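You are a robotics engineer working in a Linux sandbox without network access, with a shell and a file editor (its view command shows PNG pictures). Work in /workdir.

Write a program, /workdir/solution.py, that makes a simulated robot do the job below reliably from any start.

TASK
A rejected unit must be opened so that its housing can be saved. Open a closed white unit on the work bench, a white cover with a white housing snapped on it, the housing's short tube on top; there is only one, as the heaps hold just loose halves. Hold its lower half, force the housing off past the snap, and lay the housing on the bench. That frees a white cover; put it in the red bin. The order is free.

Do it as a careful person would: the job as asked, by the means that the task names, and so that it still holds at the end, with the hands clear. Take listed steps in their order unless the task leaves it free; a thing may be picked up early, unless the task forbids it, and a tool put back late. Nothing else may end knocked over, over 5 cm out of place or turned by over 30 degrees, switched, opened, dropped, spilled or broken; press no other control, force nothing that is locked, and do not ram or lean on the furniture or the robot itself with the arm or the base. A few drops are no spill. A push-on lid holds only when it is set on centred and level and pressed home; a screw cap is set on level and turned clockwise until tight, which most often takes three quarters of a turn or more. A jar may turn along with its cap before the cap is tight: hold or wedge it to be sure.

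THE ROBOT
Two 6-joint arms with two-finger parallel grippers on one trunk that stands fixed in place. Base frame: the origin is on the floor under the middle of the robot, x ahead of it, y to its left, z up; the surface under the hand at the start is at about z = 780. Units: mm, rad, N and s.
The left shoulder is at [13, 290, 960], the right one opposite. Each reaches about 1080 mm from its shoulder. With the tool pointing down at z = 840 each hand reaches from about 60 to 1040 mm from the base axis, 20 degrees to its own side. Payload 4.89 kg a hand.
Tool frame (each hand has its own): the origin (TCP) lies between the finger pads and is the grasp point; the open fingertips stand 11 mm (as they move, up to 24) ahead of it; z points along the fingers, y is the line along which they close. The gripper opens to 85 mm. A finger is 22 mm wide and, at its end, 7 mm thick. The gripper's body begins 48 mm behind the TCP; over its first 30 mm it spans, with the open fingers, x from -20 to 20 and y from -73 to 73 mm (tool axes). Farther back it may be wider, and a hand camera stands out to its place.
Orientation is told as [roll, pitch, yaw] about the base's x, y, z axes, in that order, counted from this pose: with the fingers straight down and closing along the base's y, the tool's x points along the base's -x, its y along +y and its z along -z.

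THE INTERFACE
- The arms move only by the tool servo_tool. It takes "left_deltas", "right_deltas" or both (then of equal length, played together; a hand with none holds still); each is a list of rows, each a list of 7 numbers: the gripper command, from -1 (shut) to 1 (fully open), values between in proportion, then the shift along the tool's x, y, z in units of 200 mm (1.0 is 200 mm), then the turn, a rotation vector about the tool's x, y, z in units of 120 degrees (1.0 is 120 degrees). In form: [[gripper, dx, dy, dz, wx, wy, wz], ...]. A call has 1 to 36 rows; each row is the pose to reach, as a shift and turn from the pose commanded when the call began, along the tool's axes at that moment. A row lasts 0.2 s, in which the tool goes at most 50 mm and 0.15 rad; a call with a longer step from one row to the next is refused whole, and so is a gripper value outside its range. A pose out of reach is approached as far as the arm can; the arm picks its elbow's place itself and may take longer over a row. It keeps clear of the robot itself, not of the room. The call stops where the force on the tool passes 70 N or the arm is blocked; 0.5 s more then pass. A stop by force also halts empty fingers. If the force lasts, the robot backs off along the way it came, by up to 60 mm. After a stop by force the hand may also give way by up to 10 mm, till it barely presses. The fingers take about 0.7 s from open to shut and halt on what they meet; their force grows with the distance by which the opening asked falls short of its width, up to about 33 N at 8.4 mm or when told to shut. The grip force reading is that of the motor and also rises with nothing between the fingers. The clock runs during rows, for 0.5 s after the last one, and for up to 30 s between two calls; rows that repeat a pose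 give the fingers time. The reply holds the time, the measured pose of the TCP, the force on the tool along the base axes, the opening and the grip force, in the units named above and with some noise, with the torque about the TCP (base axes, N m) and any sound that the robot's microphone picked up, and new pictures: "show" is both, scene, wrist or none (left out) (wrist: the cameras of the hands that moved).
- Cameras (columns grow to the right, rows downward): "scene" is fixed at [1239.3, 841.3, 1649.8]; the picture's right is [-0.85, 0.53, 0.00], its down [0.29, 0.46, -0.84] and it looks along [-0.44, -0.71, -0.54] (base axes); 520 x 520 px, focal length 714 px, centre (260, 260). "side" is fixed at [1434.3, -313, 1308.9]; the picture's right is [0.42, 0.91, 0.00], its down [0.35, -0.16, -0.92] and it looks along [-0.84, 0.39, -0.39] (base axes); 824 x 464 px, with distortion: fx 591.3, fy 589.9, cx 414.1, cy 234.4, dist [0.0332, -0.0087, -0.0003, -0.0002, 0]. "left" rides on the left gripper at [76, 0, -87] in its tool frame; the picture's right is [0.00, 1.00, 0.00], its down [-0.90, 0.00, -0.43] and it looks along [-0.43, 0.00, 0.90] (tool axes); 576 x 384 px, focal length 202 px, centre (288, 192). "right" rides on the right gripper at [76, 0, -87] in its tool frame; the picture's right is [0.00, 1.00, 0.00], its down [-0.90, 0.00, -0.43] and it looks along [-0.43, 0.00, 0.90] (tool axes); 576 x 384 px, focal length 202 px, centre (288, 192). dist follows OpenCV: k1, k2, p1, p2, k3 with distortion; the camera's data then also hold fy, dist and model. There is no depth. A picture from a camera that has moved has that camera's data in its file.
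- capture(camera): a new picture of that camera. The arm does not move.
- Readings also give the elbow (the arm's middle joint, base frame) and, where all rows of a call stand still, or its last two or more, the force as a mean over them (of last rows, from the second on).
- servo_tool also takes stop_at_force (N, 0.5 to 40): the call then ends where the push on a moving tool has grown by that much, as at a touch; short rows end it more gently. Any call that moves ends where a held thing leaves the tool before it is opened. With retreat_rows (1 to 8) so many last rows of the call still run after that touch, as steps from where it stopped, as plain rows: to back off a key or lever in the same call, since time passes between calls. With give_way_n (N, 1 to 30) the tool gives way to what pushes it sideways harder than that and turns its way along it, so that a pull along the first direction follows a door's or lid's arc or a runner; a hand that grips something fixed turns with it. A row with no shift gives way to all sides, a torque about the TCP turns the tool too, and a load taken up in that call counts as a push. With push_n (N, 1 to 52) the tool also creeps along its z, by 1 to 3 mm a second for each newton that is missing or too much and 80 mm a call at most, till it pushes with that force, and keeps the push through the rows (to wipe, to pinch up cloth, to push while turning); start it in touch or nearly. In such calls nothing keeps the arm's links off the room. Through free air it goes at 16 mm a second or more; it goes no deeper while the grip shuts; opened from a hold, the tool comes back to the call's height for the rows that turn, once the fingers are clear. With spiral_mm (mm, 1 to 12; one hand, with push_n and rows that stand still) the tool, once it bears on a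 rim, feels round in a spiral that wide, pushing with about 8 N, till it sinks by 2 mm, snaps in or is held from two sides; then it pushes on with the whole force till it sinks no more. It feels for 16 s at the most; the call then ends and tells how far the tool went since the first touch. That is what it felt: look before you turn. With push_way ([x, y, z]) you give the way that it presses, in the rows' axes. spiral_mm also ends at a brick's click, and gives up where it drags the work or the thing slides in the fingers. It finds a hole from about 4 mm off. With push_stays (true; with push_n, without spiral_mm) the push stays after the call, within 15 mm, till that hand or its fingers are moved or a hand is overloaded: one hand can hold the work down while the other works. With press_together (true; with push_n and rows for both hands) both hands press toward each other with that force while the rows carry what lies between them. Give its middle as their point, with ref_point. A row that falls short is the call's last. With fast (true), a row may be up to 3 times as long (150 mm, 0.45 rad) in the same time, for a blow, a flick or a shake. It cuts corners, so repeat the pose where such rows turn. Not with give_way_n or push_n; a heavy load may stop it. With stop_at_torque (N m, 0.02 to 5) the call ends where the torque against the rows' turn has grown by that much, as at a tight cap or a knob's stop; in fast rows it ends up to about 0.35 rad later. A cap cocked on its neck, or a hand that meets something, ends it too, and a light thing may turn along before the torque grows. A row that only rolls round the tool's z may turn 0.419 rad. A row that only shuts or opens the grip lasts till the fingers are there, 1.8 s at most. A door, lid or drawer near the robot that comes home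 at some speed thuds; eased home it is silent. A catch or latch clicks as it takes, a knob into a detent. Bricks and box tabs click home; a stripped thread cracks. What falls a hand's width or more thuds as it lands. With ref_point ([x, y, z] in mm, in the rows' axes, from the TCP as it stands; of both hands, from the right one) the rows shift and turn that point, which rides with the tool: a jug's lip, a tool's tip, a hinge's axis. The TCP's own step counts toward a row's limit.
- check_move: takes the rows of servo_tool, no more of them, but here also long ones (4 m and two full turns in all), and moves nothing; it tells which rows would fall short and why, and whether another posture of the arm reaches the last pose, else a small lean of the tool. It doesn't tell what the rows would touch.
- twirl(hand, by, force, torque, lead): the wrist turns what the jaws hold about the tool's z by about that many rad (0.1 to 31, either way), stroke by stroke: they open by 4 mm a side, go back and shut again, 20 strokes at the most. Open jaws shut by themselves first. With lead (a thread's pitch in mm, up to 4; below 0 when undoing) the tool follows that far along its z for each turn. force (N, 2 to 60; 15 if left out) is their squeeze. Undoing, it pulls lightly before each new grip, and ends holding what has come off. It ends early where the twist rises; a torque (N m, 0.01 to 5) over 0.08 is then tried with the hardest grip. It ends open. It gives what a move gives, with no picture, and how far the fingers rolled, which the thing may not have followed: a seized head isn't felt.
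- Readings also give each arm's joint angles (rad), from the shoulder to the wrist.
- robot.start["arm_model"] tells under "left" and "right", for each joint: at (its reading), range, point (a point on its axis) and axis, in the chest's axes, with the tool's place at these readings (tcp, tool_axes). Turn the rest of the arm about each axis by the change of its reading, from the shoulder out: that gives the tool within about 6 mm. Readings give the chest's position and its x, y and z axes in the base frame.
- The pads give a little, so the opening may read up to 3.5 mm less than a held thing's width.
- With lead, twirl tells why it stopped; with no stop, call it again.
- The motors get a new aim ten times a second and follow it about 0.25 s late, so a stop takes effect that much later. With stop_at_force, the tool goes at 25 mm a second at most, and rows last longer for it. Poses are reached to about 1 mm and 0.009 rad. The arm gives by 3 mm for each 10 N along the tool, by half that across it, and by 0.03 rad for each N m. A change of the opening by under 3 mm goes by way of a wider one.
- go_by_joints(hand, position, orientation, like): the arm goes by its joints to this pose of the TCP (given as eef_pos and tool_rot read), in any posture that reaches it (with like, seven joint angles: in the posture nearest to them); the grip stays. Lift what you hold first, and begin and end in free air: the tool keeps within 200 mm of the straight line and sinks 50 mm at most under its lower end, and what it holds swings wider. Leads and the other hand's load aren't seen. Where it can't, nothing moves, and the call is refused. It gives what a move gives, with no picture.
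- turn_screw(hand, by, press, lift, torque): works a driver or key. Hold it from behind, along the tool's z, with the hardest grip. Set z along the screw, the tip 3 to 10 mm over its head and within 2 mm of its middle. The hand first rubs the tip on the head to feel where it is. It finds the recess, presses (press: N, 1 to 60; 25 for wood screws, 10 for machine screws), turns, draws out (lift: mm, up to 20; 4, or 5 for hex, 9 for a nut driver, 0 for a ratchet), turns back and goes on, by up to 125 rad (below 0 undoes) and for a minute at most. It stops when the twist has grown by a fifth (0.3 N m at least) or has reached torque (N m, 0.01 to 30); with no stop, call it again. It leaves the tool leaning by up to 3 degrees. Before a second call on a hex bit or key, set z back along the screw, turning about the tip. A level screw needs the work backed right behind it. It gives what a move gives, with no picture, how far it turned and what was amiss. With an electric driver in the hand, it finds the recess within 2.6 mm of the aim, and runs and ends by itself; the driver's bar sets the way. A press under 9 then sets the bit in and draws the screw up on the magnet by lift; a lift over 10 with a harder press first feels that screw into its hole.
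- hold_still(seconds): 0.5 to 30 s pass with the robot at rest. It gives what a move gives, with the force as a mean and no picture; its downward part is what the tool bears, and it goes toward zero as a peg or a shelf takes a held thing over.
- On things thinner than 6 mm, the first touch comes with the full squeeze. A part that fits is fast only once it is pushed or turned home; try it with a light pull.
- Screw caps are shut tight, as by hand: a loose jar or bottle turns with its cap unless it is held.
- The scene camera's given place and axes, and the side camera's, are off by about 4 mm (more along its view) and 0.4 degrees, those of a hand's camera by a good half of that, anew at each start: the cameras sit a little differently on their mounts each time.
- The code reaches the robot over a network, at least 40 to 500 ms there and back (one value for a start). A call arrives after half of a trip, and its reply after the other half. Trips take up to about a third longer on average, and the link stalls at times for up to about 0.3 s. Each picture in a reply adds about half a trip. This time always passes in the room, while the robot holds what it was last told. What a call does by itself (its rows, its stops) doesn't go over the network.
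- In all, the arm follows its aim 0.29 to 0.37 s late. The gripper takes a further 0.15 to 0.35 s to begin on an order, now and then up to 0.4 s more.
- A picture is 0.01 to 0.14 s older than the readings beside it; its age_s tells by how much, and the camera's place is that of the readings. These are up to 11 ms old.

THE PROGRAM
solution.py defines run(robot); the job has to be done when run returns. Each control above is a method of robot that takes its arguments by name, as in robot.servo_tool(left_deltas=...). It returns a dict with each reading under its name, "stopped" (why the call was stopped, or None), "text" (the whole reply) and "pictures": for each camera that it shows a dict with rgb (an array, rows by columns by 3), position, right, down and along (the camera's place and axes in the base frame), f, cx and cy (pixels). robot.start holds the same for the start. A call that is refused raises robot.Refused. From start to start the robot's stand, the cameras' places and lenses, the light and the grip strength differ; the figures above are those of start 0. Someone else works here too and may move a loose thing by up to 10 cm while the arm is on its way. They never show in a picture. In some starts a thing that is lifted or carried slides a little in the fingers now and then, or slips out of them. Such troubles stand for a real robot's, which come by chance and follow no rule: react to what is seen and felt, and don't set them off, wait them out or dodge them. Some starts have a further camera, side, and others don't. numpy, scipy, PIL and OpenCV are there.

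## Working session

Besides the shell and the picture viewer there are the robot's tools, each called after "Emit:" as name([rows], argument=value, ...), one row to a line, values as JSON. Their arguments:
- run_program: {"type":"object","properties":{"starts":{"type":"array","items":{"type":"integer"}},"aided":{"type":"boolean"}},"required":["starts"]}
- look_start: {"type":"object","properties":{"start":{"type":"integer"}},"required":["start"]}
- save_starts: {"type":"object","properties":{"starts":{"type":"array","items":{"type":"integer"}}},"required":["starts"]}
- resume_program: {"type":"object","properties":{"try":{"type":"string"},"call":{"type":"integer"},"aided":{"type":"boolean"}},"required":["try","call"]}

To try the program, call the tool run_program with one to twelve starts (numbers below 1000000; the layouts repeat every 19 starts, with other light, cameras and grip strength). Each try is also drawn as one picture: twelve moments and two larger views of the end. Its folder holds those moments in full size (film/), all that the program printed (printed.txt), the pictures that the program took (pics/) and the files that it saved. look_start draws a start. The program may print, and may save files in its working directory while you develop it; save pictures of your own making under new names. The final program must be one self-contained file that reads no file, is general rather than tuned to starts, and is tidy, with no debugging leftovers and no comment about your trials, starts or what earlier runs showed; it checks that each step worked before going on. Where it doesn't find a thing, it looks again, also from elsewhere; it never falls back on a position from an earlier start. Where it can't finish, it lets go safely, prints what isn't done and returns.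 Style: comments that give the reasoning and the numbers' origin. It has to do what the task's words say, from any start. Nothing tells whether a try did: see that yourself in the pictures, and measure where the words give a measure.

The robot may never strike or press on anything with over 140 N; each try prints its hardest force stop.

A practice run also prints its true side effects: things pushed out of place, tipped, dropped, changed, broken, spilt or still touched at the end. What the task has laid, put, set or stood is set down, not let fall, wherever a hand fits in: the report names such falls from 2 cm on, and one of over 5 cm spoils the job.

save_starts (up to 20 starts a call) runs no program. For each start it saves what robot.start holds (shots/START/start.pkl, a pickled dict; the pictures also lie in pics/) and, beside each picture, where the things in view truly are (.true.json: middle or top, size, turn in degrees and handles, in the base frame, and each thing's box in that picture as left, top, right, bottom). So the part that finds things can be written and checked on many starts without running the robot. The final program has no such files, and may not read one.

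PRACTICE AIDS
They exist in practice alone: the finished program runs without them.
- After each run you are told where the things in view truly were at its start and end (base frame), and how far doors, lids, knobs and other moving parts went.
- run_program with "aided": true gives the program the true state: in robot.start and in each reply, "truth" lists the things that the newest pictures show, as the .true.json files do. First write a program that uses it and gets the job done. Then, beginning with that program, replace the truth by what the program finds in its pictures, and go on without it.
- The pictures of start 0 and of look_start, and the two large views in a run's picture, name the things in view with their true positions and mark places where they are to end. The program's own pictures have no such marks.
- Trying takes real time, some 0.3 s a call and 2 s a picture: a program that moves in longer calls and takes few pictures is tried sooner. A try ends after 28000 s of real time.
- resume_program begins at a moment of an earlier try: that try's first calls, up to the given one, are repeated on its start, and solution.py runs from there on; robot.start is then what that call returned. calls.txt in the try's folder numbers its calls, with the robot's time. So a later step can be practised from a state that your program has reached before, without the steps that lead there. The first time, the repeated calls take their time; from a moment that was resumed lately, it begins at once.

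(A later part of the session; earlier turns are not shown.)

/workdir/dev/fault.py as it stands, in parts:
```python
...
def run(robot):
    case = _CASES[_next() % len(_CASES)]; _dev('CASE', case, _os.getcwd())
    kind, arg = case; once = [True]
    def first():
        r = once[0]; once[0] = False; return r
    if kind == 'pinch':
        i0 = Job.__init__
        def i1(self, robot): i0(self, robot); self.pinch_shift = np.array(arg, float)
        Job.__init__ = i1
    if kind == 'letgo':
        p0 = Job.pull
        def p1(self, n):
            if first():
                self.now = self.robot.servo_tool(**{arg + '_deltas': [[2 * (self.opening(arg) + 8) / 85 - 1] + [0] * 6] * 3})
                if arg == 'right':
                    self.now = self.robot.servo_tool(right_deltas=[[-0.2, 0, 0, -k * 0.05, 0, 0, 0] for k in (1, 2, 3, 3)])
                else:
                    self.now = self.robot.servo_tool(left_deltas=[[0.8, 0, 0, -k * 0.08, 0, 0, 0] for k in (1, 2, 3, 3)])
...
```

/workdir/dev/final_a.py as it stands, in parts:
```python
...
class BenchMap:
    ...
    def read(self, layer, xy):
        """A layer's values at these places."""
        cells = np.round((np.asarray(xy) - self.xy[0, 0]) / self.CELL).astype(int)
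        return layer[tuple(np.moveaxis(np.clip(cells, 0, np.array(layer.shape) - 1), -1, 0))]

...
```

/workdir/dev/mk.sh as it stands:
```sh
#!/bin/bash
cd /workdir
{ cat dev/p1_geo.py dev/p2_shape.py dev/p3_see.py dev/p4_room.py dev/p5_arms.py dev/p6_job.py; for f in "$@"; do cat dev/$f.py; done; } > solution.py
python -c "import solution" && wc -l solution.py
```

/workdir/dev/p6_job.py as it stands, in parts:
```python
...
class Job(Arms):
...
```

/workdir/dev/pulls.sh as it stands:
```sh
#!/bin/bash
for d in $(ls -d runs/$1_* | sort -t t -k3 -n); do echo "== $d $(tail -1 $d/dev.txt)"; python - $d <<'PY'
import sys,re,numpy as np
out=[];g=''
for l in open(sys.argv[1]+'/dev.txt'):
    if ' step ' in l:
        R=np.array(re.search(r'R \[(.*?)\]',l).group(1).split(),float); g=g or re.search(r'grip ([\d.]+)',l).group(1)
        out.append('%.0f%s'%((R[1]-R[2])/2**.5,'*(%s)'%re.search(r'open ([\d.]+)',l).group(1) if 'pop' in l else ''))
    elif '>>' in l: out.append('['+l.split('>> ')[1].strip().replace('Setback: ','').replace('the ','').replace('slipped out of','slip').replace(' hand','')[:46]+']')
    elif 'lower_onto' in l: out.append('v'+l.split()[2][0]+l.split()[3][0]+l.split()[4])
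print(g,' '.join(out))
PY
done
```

View /workdir/runs/050_start114/film.png

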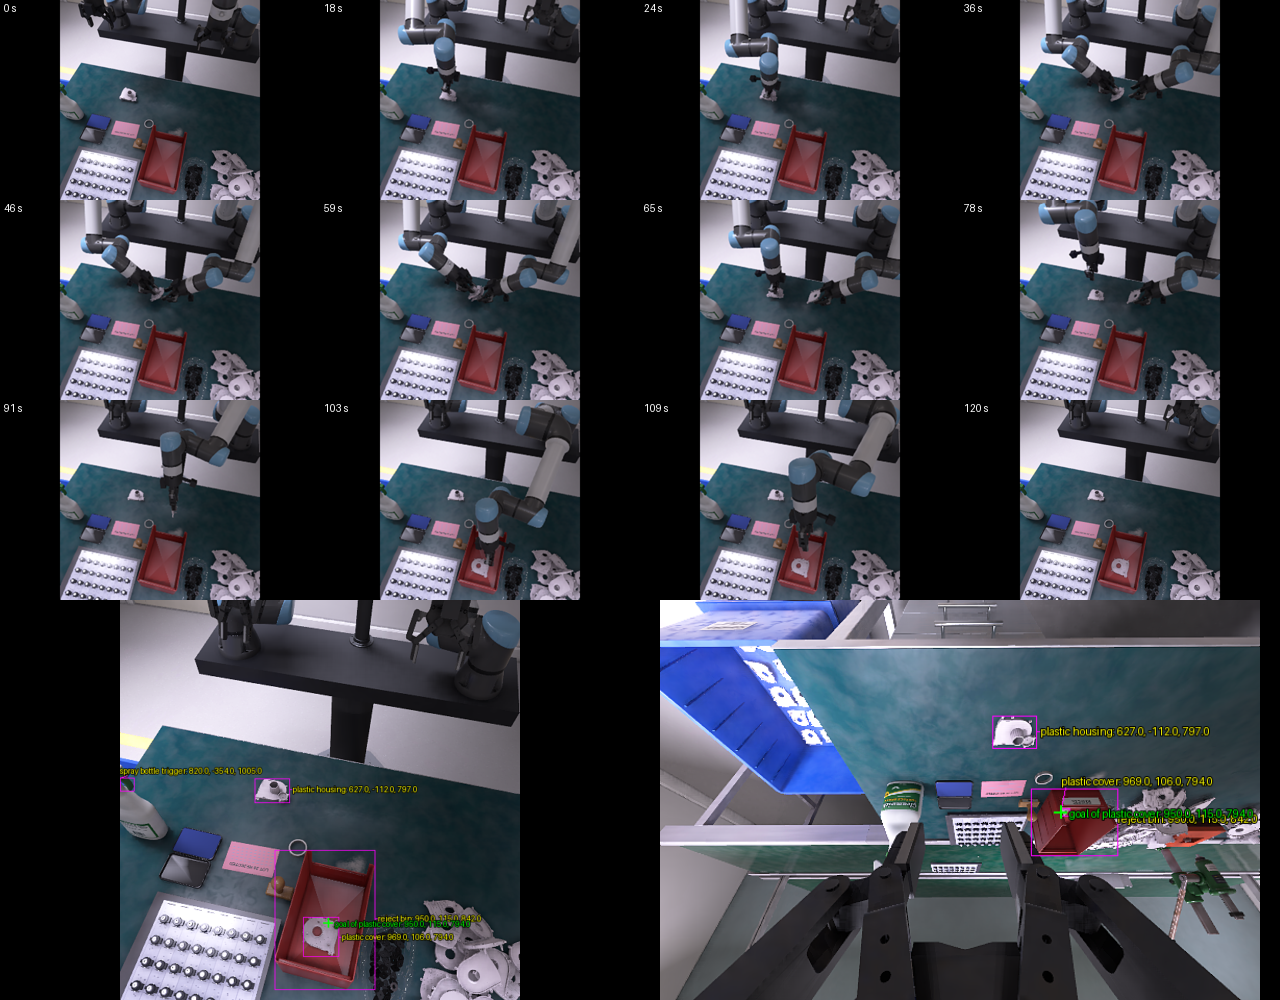

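```bash
cd /workdir && cat dev/fault1.py; tail -12 dev/fault.py; python - <<'EOF'
s = open('dev/fault.py').read()
if 'pinch1' not in s:
    s = s.replace("    if kind == 'letgo':", """    if kind == 'pinch1':
        c0 = Job.pinch_cover
        def c1(self, at):
            self.pinch_shift = np.array(arg, float) * first()
            return c0(self, at)
        Job.pinch_cover = c1
    if kind == 'letgo':""")
open('dev/fault.py', 'w').write(s)
EOF
cat > dev/fault1.py <<'EOF'

TAG = 'tug1'
CASES = [('pinch1', (0, 0, -3)), ('pinch1', (0, 0, 4)), ('pinch1', (0, 0, 8)), ('pinch1', (0, 0, -2.5)), ('pinch1', (0, 0, 5)), ('letgo', 'right'), ('letgo', 'left'), ('pinch1', (0, 0, 7))]
EOF
dev/mk.sh tail fault1 fault; rm -f dev.txt /tmp/fault_tug1_*
```

```text
def print(*a): _dev(_t(), '>>', *a)
import os as _os
_CASES = [('nobin',0),('noplace',0),('nosnap',0)]
def _next():
    for k in range(100):
        try: _os.close(_os.open(f'/tmp/fault_f_{k}', _os.O_CREAT | _os.O_EXCL)); return k
        except FileExistsError: pass
_run2 = run
def run(robot):
    case = _CASES[_next() % len(_CASES)]; _dev('CASE', case, _os.getcwd())
    kind, arg = case; once = [True]
    def first():
        r = once[0]; once[0] = False; return r
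    if kind == 'pinch':
        i0 = Job.__init__
        def i1(self, robot): i0(self, robot); self.pinch_shift = np.array(arg, float)
        Job.__init__ = i1
    if kind == 'letgo':
        p0 = Job.pull
        def p1(self, n):
            if first():
                self.now = self.robot.servo_tool(**{arg + '_deltas': [[2 * (self.opening(arg) + 8) / 85 - 1] + [0] * 6] * 3})
                if arg == 'right':
                    self.now = self.robot.servo_tool(right_deltas=[[-0.2, 0, 0, -k * 0.05, 0, 0, 0] for k in (1, 2, 3, 3)])
                else:
                    self.now = self.robot.servo_tool(left_deltas=[[0.8, 0, 0, -k * 0.08, 0, 0, 0] for k in (1, 2, 3, 3)])
            return p0(self, n)
        Job.pull = p1
    if kind == 'find':
        f0 = Job.find
        Job.find = lambda self, s, h: shifted(f0(self, s, h), np.array(arg) * first())
    if kind == 'hover':
        h0 = Job.hover
        Job.hover = lambda self, s, h, at: shifted(h0(self, s, h, at), np.array(arg) * first())
    if kind == 'bin':
        b0 = Job.see_bin
        def b1(self):
            b0(self)
            if first(): self.bin = shifted(self.bin, arg)
        Job.see_bin = b1
    if kind == 'lean':
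        u0 = Job.put_in_bin
        def u1(self):
            if not first(): return u0(self)
            d, face, slope, y = arg
            self.see_bin(); self.rise('left', BENCH + 130)
            R = turn(Y, 90 - slope) @ axes(face * X, face * Y)
            R = R if R[2, 1] > 0 else R @ turn(Z, 180)
            p = COVER.points @ R.T; low = p[p[:, 2].argmin()]
            bx = min((850, 900, 950), key=lambda v: abs(v - self.bin[0, 3]))
            goal = pose(R, [bx - 110 - d - low[0], 115 + y, BENCH + 3 - low[2]]) @ inverse(self.load['left'].in_hand)
            self.go(left=shifted(goal, [-60, 0, 70])); self.go(step=15.0, left=shifted(goal, [0, 0, 40])); self.go(step=10.0, left=goal)
            self.lost[COVER] = apply(self.held('left'), COVER.middle)
            self.fingers('left', 80); self.fingers('left', 80); self.rise('left', BENCH + 190)
            raise Slip('stood against the wall')
        Job.put_in_bin = u1
    if kind in ('nobin', 'noplace'):
        globals()['find_bin'] = lambda *a: None
        globals()['OUTLOOKS'] = OUTLOOKS[:1]
    if kind == 'noplace':
        l0 = Job.leave
        def no(*a, **k): raise Setback('no place')
        def l1(self): BenchMap.clear_spot = no; l0(self)
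        Job.leave = l1
    if kind == 'nosnap':
        def p2(self, n): raise Setback('no snap')
        Job.pull = p2
    _run2(robot)
    if kind == 'lean' and arg[0] == 38:
        j = _J[0]; j.fingers('left', 0); bx = min((850, 900, 950), key=lambda v: abs(v - j.bin[0, 3]))
        for x in (-114, -110):
            p = pose(axes(-Z, Y), [bx + x, 115, BENCH + 80 + fingertips(0)])
            j.go(left=shifted(p, 80 * Z)); j.go(left=p); j.go(step=1.0, touch=1.5, left=shifted(p, -25 * Z))
            _dev('LIP', j.tool('left')[2, 3] - fingertips(0) - BENCH, j.now['left_ft_force']); j.rise('left', BENCH + 200)

        Job.leave = l1
    if kind == 'nosnap':
        def p2(self, n): raise Setback('no snap')
        Job.pull = p2
    _run2(robot)
    if kind == 'lean' and arg[0] == 38:
        j = _J[0]; j.fingers('left', 0); bx = min((850, 900, 950), key=lambda v: abs(v - j.bin[0, 3]))
        for x in (-114, -110):
            p = pose(axes(-Z, Y), [bx + x, 115, BENCH + 80 + fingertips(0)])
            j.go(left=shifted(p, 80 * Z)); j.go(left=p); j.go(step=1.0, touch=1.5, left=shifted(p, -25 * Z))
            _dev('LIP', j.tool('left')[2, 3] - fingertips(0) - BENCH, j.now['left_ft_force']); j.rise('left', BENCH + 200)

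1456 solution.py
```

Emit:
run_program(starts=[46,110,108,31,109,106,107,50], aided=true)

```text
start 46: the program crashed; ended at 60 s after 34 calls; force stops 0; side effects: belt housing is still touched; picture: runs/051_start46/film.png
truly, at the start (base frame, mm): plastic cover middle [541.0, -157.0, 789.0], turned -89.0 degrees; reject bin middle [850.0, 115.0, 842.0], turned -90.0 degrees; spray bottle trigger middle [720.0, -353.0, 1005.0], turned to -0.0 degrees (shut 0.0, open 20.0); plastic housing middle [545.0, -147.0, 814.0], turned -89.0 degrees; spray bottle middle [720.0, -390.0, 915.0], turned -90.0 degrees; ink pad middle [729.0, -250.0, 784.0], turned -90.0 degrees
truly, at the end (base frame, mm): plastic cover middle [529.0, 12.0, 834.0], turned -89.0 degrees; reject bin middle [850.0, 115.0, 842.0], turned -90.0 degrees; plastic housing middle [529.0, -3.0, 857.0], turned -89.0 degrees; empty tape core middle [680.0, 0.0, 785.0], turned -90.0 degrees; lot card middle [735.0, -105.0, 781.0], turned -87.0 degrees; rubber stamp middle [800.0, -10.0, 819.0], turned -90.0 degrees; ink pad middle [729.0, -250.0, 784.0], turned -90.0 degrees; black pawl middle [829.0, 257.0, 782.0], turned -14.0 degrees; ink pad lid middle [803.0, -250.0, 783.0], turned to -0.0 degrees (shut 180.0, open 0.0); black pawl middle [840.0, 245.0, 788.0], turned -120.0 degrees; black pawl middle [851.0, 235.0, 786.0], turned -125.0 degrees; black pawl middle [835.0, 271.0, 784.0], turned -79.0 degrees; black pawl middle [844.0, 259.0, 786.0], turned -135.0 degrees; black pawl middle [853.0, 248.0, 782.0], turned 84.0 degrees; black pawl middle [863.0, 231.0, 785.0], turned -113.0 degrees; black pawl middle [836.0, 283.0, 786.0], turned -158.0 degrees
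truly, parts that move: spray bottle trigger turns from 0 (shut) to 20 (open) degrees: -0 at the start, -0 to -0 on the way, -0 at the end; ink pad lid turns from 180 (shut) to 0 (open) degrees: -0 at the start, -0 to -0 on the way, -0 at the end
Traceback (most recent call last):
  File "solution.py", line 1449, in run
    _run2(robot)
    ~~~~~^^^^^^^
  File "solution.py", line 1359, in run
    try: _run(robot)
         ~~~~^^^^^^^
  File "solution.py", line 1289, in run
    steps[0]()
    ~~~~~~~~^^
  File "solution.py", line 754, in open_unit
    self.force_apart()
    ~~~~~~~~~~~~~~~~^^
  File "solution.py", line 1095, in force_apart
    self.pull(at[:3, 2])
    ~~~~~~~~~^^^^^^^^^^^
  File "solution.py", line 1408, in p1
    return p0(self, n)
  File "solution.py", line 1312, in g
    r = f(*a, **k)
  File "solution.py", line 1080, in pull
    force = draw(min(4, (limit - force) / 1.3))
  File "solution.py", line 1073, in draw
    aside = 0.3 * np.cross(n, np.cross(self.now["right_mean force"], n))
                                       ~~~~~~~~^^^^^^^^^^^^^^^^^^^^
KeyError: 'right_mean force'

start 110: the program crashed; ended at 72 s after 33 calls; force stops 0; side effects: none; picture: runs/051_start110/film.png
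truly, at the start (base frame, mm): plastic cover middle [541.0, -157.0, 789.0], turned -89.0 degrees; reject bin middle [850.0, 115.0, 842.0], turned -90.0 degrees; spray bottle trigger middle [720.0, -353.0, 1005.0], turned to -0.0 degrees (shut 0.0, open 20.0); plastic housing middle [545.0, -147.0, 814.0], turned -89.0 degrees; spray bottle middle [720.0, -390.0, 915.0], turned -90.0 degrees; plastic cover middle [755.0, 367.0, 805.0], turned -71.0 degrees; plastic cover middle [800.0, 366.0, 809.0], turned -25.0 degrees; plastic cover middle [831.0, 435.0, 854.0], turned 115.0 degrees; plastic cover middle [774.0, 431.0, 802.0], turned -127.0 degrees; ink pad middle [729.0, -250.0, 784.0], turned -90.0 degrees
truly, at the end (base frame, mm): plastic cover middle [535.0, 31.0, 789.0], turned -94.0 degrees; reject bin middle [850.0, 115.0, 842.0], turned -90.0 degrees; plastic housing middle [540.0, 41.0, 814.0], turned -94.0 degrees; empty tape core middle [680.0, 0.0, 785.0], turned -90.0 degrees; lot card middle [735.0, -105.0, 781.0], turned -87.0 degrees; rubber stamp middle [800.0, -10.0, 819.0], turned -90.0 degrees; ink pad middle [729.0, -250.0, 784.0], turned -90.0 degrees; ink pad lid middle [803.0, -250.0, 783.0], turned to -0.0 degrees (shut 180.0, open 0.0); spray bottle trigger middle [720.0, -353.0, 1005.0], turned to -0.0 degrees (shut 0.0, open 20.0); spray bottle middle [720.0, -390.0, 915.0], turned -90.0 degrees; plastic cover middle [755.0, 367.0, 805.0], turned -71.0 degrees; open plastic bag middle [897.0, 255.0, 794.0]; plastic cover middle [800.0, 366.0, 809.0], turned -25.0 degrees
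truly, parts that move: spray bottle trigger turns from 0 (shut) to 20 (open) degrees: -0 at the start, -0 to -0 on the way, -0 at the end; ink pad lid turns from 180 (shut) to 0 (open) degrees: -0 at the start, -0 to -0 on the way, -0 at the end
Traceback (most recent call last):
  File "solution.py", line 1449, in run
    _run2(robot)
    ~~~~~^^^^^^^
  File "solution.py", line 1359, in run
    try: _run(robot)
         ~~~~^^^^^^^
  File "solution.py", line 1289, in run
    steps[0]()
    ~~~~~~~~^^
  File "solution.py", line 754, in open_unit
    self.force_apart()
    ~~~~~~~~~~~~~~~~^^
  File "solution.py", line 1095, in force_apart
    self.pull(at[:3, 2])
    ~~~~~~~~~^^^^^^^^^^^
  File "solution.py", line 1408, in p1
    return p0(self, n)
  File "solution.py", line 1312, in g
    r = f(*a, **k)
  File "solution.py", line 1080, in pull
    force = draw(min(4, (limit - force) / 1.3))
  File "solution.py", line 1073, in draw
    aside = 0.3 * np.cross(n, np.cross(self.now["right_mean force"], n))
                                       ~~~~~~~~^^^^^^^^^^^^^^^^^^^^
KeyError: 'right_mean force'

start 108: the program ran to its end; ended at 167 s after 98 calls; force stops 0; side effects: none; picture: runs/051_start108/film.png
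truly, at the start (base frame, mm): plastic cover middle [541.0, -157.0, 789.0], turned -89.0 degrees; reject bin middle [850.0, 115.0, 842.0], turned -90.0 degrees; spray bottle trigger middle [720.0, -353.0, 1005.0], turned to -0.0 degrees (shut 0.0, open 20.0); plastic housing middle [545.0, -147.0, 814.0], turned -89.0 degrees; spray bottle middle [720.0, -390.0, 915.0], turned -90.0 degrees
truly, at the end (base frame, mm): plastic cover middle [850.0, 135.0, 793.0], turned -88.0 degrees; reject bin middle [850.0, 115.0, 842.0], turned -90.0 degrees; spray bottle trigger middle [720.0, -353.0, 1005.0], turned to -0.0 degrees (shut 0.0, open 20.0); plastic housing middle [526.0, -169.0, 797.0], turned -90.0 degrees; spray bottle middle [720.0, -390.0, 915.0], turned -90.0 degrees
truly, parts that move: spray bottle trigger turns from 0 (shut) to 20 (open) degrees: -0 at the start, -0 to -0 on the way, -0 at the end; ink pad lid turns from 180 (shut) to 0 (open) degrees: -0 at the start, -0 to -0 on the way, -0 at the end

start 31: the program ran to its end; ended at 140 s after 88 calls; force stops 0; side effects: none; picture: runs/051_start31/film.png
truly, at the start (base frame, mm): plastic cover middle [591.0, -157.0, 789.0], turned -89.0 degrees; reject bin middle [900.0, 115.0, 842.0], turned -90.0 degrees; spray bottle trigger middle [770.0, -354.0, 1005.0], turned to -0.0 degrees (shut 0.0, open 20.0); plastic housing middle [595.0, -147.0, 814.0], turned -89.0 degrees
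truly, at the end (base frame, mm): plastic cover middle [858.0, 112.0, 793.0], turned -77.0 degrees; reject bin middle [900.0, 115.0, 842.0], turned -90.0 degrees; plastic housing middle [576.0, -167.0, 797.0], turned -89.0 degrees; spray bottle trigger middle [770.0, -354.0, 1005.0], turned to -0.0 degrees (shut 0.0, open 20.0); spray bottle middle [770.0, -390.0, 915.0], turned -90.0 degrees
truly, parts that move: spray bottle trigger turns from 0 (shut) to 20 (open) degrees: -0 at the start, -0 to -0 on the way, -0 at the end; ink pad lid turns from 180 (shut) to 0 (open) degrees: -0 at the start, -0 to -0 on the way, -0 at the end

start 109: the program ran to its end; ended at 129 s after 73 calls; force stops 0; side effects: none; picture: runs/051_start109/film.png
truly, at the start (base frame, mm): plastic cover middle [591.0, -157.0, 789.0], turned -89.0 degrees; reject bin middle [900.0, 115.0, 842.0], turned -90.0 degrees; spray bottle trigger middle [770.0, -354.0, 1005.0], turned to -0.0 degrees (shut 0.0, open 20.0); spray bottle middle [770.0, -390.0, 915.0], turned -90.0 degrees; plastic housing middle [595.0, -147.0, 814.0], turned -89.0 degrees; ink pad middle [779.0, -250.0, 784.0], turned -90.0 degrees; ink pad lid middle [853.0, -250.0, 783.0], turned to -0.0 degrees (shut 180.0, open 0.0)
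truly, at the end (base frame, mm): plastic cover middle [925.0, 107.0, 794.0], turned 83.0 degrees; reject bin middle [900.0, 115.0, 842.0], turned -90.0 degrees; spray bottle trigger middle [770.0, -354.0, 1005.0], turned to -0.0 degrees (shut 0.0, open 20.0); plastic housing middle [580.0, -111.0, 797.0], turned -90.0 degrees; spray bottle middle [770.0, -390.0, 915.0], turned -90.0 degrees
truly, parts that move: spray bottle trigger turns from 0 (shut) to 20 (open) degrees: -0 at the start, -0 to -0 on the way, -0 at the end; ink pad lid turns from 180 (shut) to 0 (open) degrees: -0 at the start, -0 to -0 on the way, -0 at the end; top bench drawer unit drawer slides from 0 (shut) to 455 (open) mm: 0 at the start, 0 to 0 on the way, 0 at the end

start 106: the program ran to its end; ended at 178 s after 96 calls; force stops 0; side effects: none; picture: runs/051_start106/film.png
truly, at the start (base frame, mm): plastic cover middle [541.0, -157.0, 789.0], turned -89.0 degrees; reject bin middle [850.0, 115.0, 842.0], turned -90.0 degrees; spray bottle trigger middle [720.0, -353.0, 1005.0], turned to -0.0 degrees (shut 0.0, open 20.0); plastic housing middle [545.0, -147.0, 814.0], turned -89.0 degrees; spray bottle middle [720.0, -390.0, 915.0], turned -90.0 degrees
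truly, at the end (base frame, mm): plastic cover middle [848.0, 134.0, 793.0], turned -87.0 degrees; reject bin middle [850.0, 115.0, 842.0], turned -90.0 degrees; spray bottle trigger middle [720.0, -353.0, 1005.0], turned to -0.0 degrees (shut 0.0, open 20.0); plastic housing middle [524.0, -166.0, 797.0], turned -88.0 degrees; spray bottle middle [720.0, -390.0, 915.0], turned -90.0 degrees
truly, parts that move: spray bottle trigger turns from 0 (shut) to 20 (open) degrees: -0 at the start, -0 to -0 on the way, -0 at the end; ink pad lid turns from 180 (shut) to 0 (open) degrees: -0 at the start, -0 to -0 on the way, -0 at the end

start 107: the program ran to its end; ended at 164 s after 94 calls; force stops 0; side effects: none; picture: runs/051_start107/film.png
truly, at the start (base frame, mm): plastic cover middle [591.0, -157.0, 789.0], turned -89.0 degrees; reject bin middle [900.0, 115.0, 842.0], turned -90.0 degrees; spray bottle trigger middle [770.0, -354.0, 1005.0], turned to -0.0 degrees (shut 0.0, open 20.0); plastic housing middle [595.0, -147.0, 814.0], turned -89.0 degrees; spray bottle middle [770.0, -390.0, 915.0], turned -90.0 degrees
truly, at the end (base frame, mm): plastic cover middle [910.0, 136.0, 793.0], turned -82.0 degrees; reject bin middle [900.0, 115.0, 842.0], turned -90.0 degrees; plastic housing middle [571.0, -169.0, 797.0], turned -89.0 degrees; spray bottle trigger middle [770.0, -354.0, 1005.0], turned to -0.0 degrees (shut 0.0, open 20.0); spray bottle middle [770.0, -390.0, 915.0], turned -90.0 degrees
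truly, parts that move: spray bottle trigger turns from 0 (shut) to 20 (open) degrees: -0 at the start, -0 to -0 on the way, -0 at the end; ink pad lid turns from 180 (shut) to 0 (open) degrees: -0 at the start, -0 to -0 on the way, -0 at the end

start 50: the program ran to its end; ended at 184 s after 96 calls; force stops 0; side effects: none; picture: runs/051_start50/film.png
truly, at the start (base frame, mm): plastic cover middle [591.0, -157.0, 789.0], turned -89.0 degrees; reject bin middle [900.0, 115.0, 842.0], turned -90.0 degrees; spray bottle trigger middle [770.0, -354.0, 1005.0], turned to -0.0 degrees (shut 0.0, open 20.0); plastic housing middle [595.0, -147.0, 814.0], turned -89.0 degrees; empty tape core middle [730.0, 0.0, 785.0], turned -90.0 degrees
truly, at the end (base frame, mm): plastic cover middle [917.0, 140.0, 793.0], turned -88.0 degrees; reject bin middle [900.0, 115.0, 842.0], turned -90.0 degrees; plastic housing middle [577.0, -170.0, 797.0], turned -89.0 degrees; spray bottle trigger middle [770.0, -354.0, 1005.0], turned to -0.0 degrees (shut 0.0, open 20.0); spray bottle middle [770.0, -390.0, 915.0], turned -90.0 degrees
truly, parts that move: spray bottle trigger turns from 0 (shut) to 20 (open) degrees: -0 at the start, -0 to -0 on the way, -0 at the end; ink pad lid turns from 180 (shut) to 0 (open) degrees: -0 at the start, -0 to -0 on the way, -0 at the end; top bench drawer unit drawer slides from 0 (shut) to 455 (open) mm: 0 at the start, 0 to 0 on the way, 0 at the end
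```

```bash
cd /workdir && dev/pulls.sh 051; grep -H CASE runs/051_*/dev.txt | cut -c1-80
```

```text
== runs/051_start31 time 139.8
22.0 5 10 14 -0*(64.2) vlT-0.5 vrT0.3 [cover slip left] [Done: housing on bench, cover in red bin.]
== runs/051_start46 time  60.2
 
== runs/051_start50 time 183.8
35.9 5 12 16 21 24 -0*(64.7) vlT1.7 vrT-3.2 vlT-6.0 [Done: housing on bench, cover in red bin.]
== runs/051_start106 time 177.8
23.9 5 10 16 -0*(64.3) vlT1.6 vrT1.5 vlT-5.2 [Done: housing on bench, cover in red bin.]
== runs/051_start107 time 164.3
22.8 6 12 15 -0*(63.9) vlT-4.2 vrT-1.3 vlT-7.2 [Done: housing on bench, cover in red bin.]
== runs/051_start108 time 166.8
20.9 5 11 13 -1*(63.7) vlT-2.0 vrT-2.9 vlT-5.9 [Done: housing on bench, cover in red bin.]
== runs/051_start109 time 129.0
38.2 6 10 14 0*(63.8) vrT-2.5 vlT-1.6 [Done: housing on bench, cover in red bin.]
== runs/051_start110 time  71.7
 
runs/051_start106/dev.txt:CASE ('pinch1', (0, 0, 5)) /workdir/runs/051_start106
runs/051_start107/dev.txt:CASE ('pinch1', (0, 0, 8)) /workdir/runs/051_start107
runs/051_start108/dev.txt:CASE ('pinch1', (0, 0, 7)) /workdir/runs/051_start108
runs/051_start109/dev.txt:CASE ('pinch1', (0, 0, -3)) /workdir/runs/051_start109
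runs/051_start110/dev.txt:CASE ('letgo', 'right') /workdir/runs/051_start110
runs/051_start31/dev.txt:CASE ('pinch1', (0, 0, -2.5)) /workdir/runs/051_start31
runs/051_start46/dev.txt:CASE ('letgo', 'left') /workdir/runs/051_start46
runs/051_start50/dev.txt:CASE ('pinch1', (0, 0, 4)) /workdir/runs/051_start50
```

```bash
cd /workdir; ls; ls dev; cat dev/mk.sh; wc -l dev/p*.py; cat dev/p5_arms.py
```

```text
dev
pics
runs
shots
solution.py
start0
v
ba.py
chaos.py
chaos1.py
dragtest.py
e1.py
e2.py
e3.py
e4.py
e5.py
e6.py
exp1.py
exp2.py
exp3.py
exp4.py
exp5.py
exp6.py
exp7.py
exp8.py
exp9.py
fault.py
fault1.py
final_a.py
holderr.py
lib.py
mk.sh
mont.py
ov.py
p1_geo.py
p2_shape.py
p3_see.py
p4_old.py
p4_room.py
p5_arms.py
p6_before_tug.py
p6_job.py
p6_old.py
pulls.sh
pv.py
rect.py
rel.py
rel1.py
resume.py
sum.sh
t1.py
t10.py
t11.py
t12.py
t13.py
t14.py
t15.py
t16.py
t17.py
t18.py
t19.py
t2.py
t20.py
t21.py
t22.py
t23.py
t24.py
t25.py
t3.py
t4.py
t5.py
t6.py
t7.py
t8.py
t9.py
tail.py
tri.py
trials.sh
v1.py
views.pkl
vs.py
#!/bin/bash
cd /workdir
{ cat dev/p1_geo.py dev/p2_shape.py dev/p3_see.py dev/p4_room.py dev/p5_arms.py dev/p6_job.py; for f in "$@"; do cat dev/$f.py; done; } > solution.py
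python -c "import solution" && wc -l solution.py
    91 dev/p1_geo.py
   132 dev/p2_shape.py
   151 dev/p3_see.py
   145 dev/p4_old.py
   190 dev/p4_room.py
   140 dev/p5_arms.py
   586 dev/p6_before_tug.py
   594 dev/p6_job.py
   455 dev/p6_old.py
    19 dev/pv.py
  2503 total


# ---------------------------------------------------------------- moving

def heading_and_lean(rotation):
    """Split tool axes into a turn about the vertical and a lean after it (rad)."""
    lean = unit(np.cross(-Z, rotation[:, 2])) * np.radians(angle(-Z, rotation[:, 2]))
    flat = Rotation.from_rotvec(-lean).as_matrix() @ rotation @ DOWN.T
    return np.r_[np.arctan2(flat[1, 0], flat[0, 0]), lean]


class Load:
    """A part in the fingers: its pose in the tool frame, and how wide it holds them."""

    def __init__(self, shape, in_hand, opening):
        self.shape, self.in_hand, self.opening = shape, in_hand, opening
        self.firm = True


class Arms:
    """Moves to poses in the base frame, with an eye on what the hands hold."""

    def __init__(self, robot):
        self.robot = robot
        self.now = robot.start
        self.grip = dict.fromkeys(HANDS, 1.0)
        self.load = {}      # by hand
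        self.lost = {}      # by shape: where it left the fingers
        self.heard_pop = False

    def tool(self, hand):
        return tool_pose(self.now, hand)

    def opening(self, hand):
        return self.now[hand + "_opening"]

    def held(self, hand):
        """The pose of what the hand holds."""
        return self.tool(hand) @ self.load[hand].in_hand

    def look(self, hand):
        return View({**self.now, "pictures": self.robot.capture(camera=hand)["pictures"]}, hand, self.load)

    def rows(self, hand, poses):
        """Rows count from the measured pose, so each move mends the last one's miss."""
        steps = inverse(self.tool(hand)) @ np.array(poses)
        turns = Rotation.from_matrix(steps[:, :3, :3]).as_rotvec() / np.radians(120)
        return np.c_[np.full(len(steps), self.grip[hand]), steps[:, :3, 3] / 200, turns].tolist()

    def play(self, paths, touch=None, push=None):
        """One call.  Tells whether it ended at the touch that was asked for."""
        call = {hand + "_deltas": self.rows(hand, poses) for hand, poses in paths.items()}
        if touch:
            call["stop_at_force"] = touch
        if push:
            hand, = paths
            call.update(push_n=push, push_way=(-Z @ self.tool(hand)[:3, :3]).tolist())
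        self.now = self.robot.servo_tool(**call)
        self.heard_pop |= "pop" in self.now.get("heard", "")
        stopped = self.now["stopped"] or ""
        for hand, load in list(self.load.items()):
            left_it = "left the tool" in stopped and hand + " hand" in stopped
            if left_it or self.opening(hand) < 0.6 * load.opening:
                self.lost[load.shape] = apply(self.held(hand), load.shape.middle)
                del self.load[hand]
                raise Slip(f"the {load.shape.name} slipped out of the {hand} hand")
        if "left the tool" in stopped:      # told late of a slip that the opening has shown
            raise Slip(stopped)
        if stopped and not (touch and "as much as was asked" in stopped):
            raise Setback(stopped)
        return bool(stopped)

    def way(self, hand, goal):
        """The start and the change of position, heading and lean toward a goal.
        The last joint turns only 175 degrees each way, so the tool goes round
        the way that keeps it within half a turn of its middle."""
        start, end = (np.r_[m[:3, 3], heading_and_lean(m[:3, :3])] for m in (self.tool(hand), goal))
        side = 1 if hand == "left" else -1
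        swing = np.diff([np.arctan2(p[1] - side * SHOULDER, p[0]) for p in (start, end)])[0]
        wrist = side * self.now[hand + "_joint angles"][-1] - swing    # it undoes the arm's swing
        change = end - start
        change[3] = (wrist + change[3] + np.pi) % (2 * np.pi) - np.pi - wrist
        return start, change

    @staticmethod
    def along(start, change, fractions):
        return [pose(Rotation.from_rotvec(p[4:]).as_matrix() @ turn(Z, np.degrees(p[3])) @ DOWN, p[:3])
                for p in start + np.outer(fractions, change)]

    def go(self, step=35.0, touch=None, push=None, **goals):
        """Move the named hands in straight lines, and tell whether they touched.
        Rows stay well within their 50 mm and 0.15 rad; the last is repeated, as
        the arm follows late."""
        ways = {hand: self.way(hand, goal) for hand, goal in goals.items()}
        count = max(max(np.linalg.norm(c[:3]) / step, np.linalg.norm(c[3:]) / 0.12) for _, c in ways.values())
        fractions = np.r_[np.linspace(0, 1, int(count) + 2)[1:], 1.0]
        for part in np.array_split(fractions, 1 + len(fractions) // 24):
            if self.play({hand: self.along(*way, part) for hand, way in ways.items()}, touch, push):
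                return True
        for hand, goal in goals.items():
            distance, spin = gap(self.tool(hand), goal)
            if distance > 12 or spin > 4:
                raise Setback(f"the {hand} hand fell short of its aim")
        return False

    def creep(self, hand, goal, slack=0.0):
        """Go exactly to a pose close to things.  A touch may end it only within
        the given slack of the goal."""
        for _ in range(3):
            touched = self.go(step=8.0, touch=5.0, **{hand: goal})
            distance = gap(self.tool(hand), goal)[0]
            if touched and distance > slack:
                raise Setback(f"something is in the {hand} hand's way")
            if touched:
                self.draw_back(hand, 3)
            if touched or distance < 0.6:
                break

    def reaches(self, hand, goal, *then):
        poses = self.along(*self.way(hand, goal), [0.25, 0.5, 0.75, 1]) + list(then)
        return "would fall short" not in self.robot.check_move(**{hand + "_deltas": self.rows(hand, poses)})["text"]

    def fingers(self, hand, width):
        """Set the opening, and return it.  Opening the fingers ends a hold."""
        self.grip[hand] = 2 * width / 85 - 1
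        if width:
            self.load.pop(hand, None)
        self.play({hand: [self.tool(hand)] * 2})
        return self.opening(hand)

    def draw_back(self, hand, distance):
        tool = self.tool(hand)
        self.go(step=15.0, **{hand: shifted(tool, -distance * tool[:3, 2])})

    def rise(self, hand, height):
        """Go straight up.  An arm at full stretch has to draw in as well."""
        by = height - self.tool(hand)[2, 3]
        if by > 5:
            goal = shifted(self.tool(hand), by * Z)
            self.go(step=25.0, **{hand: goal if self.reaches(hand, goal) else shifted(goal, -0.4 * by * X)})
```

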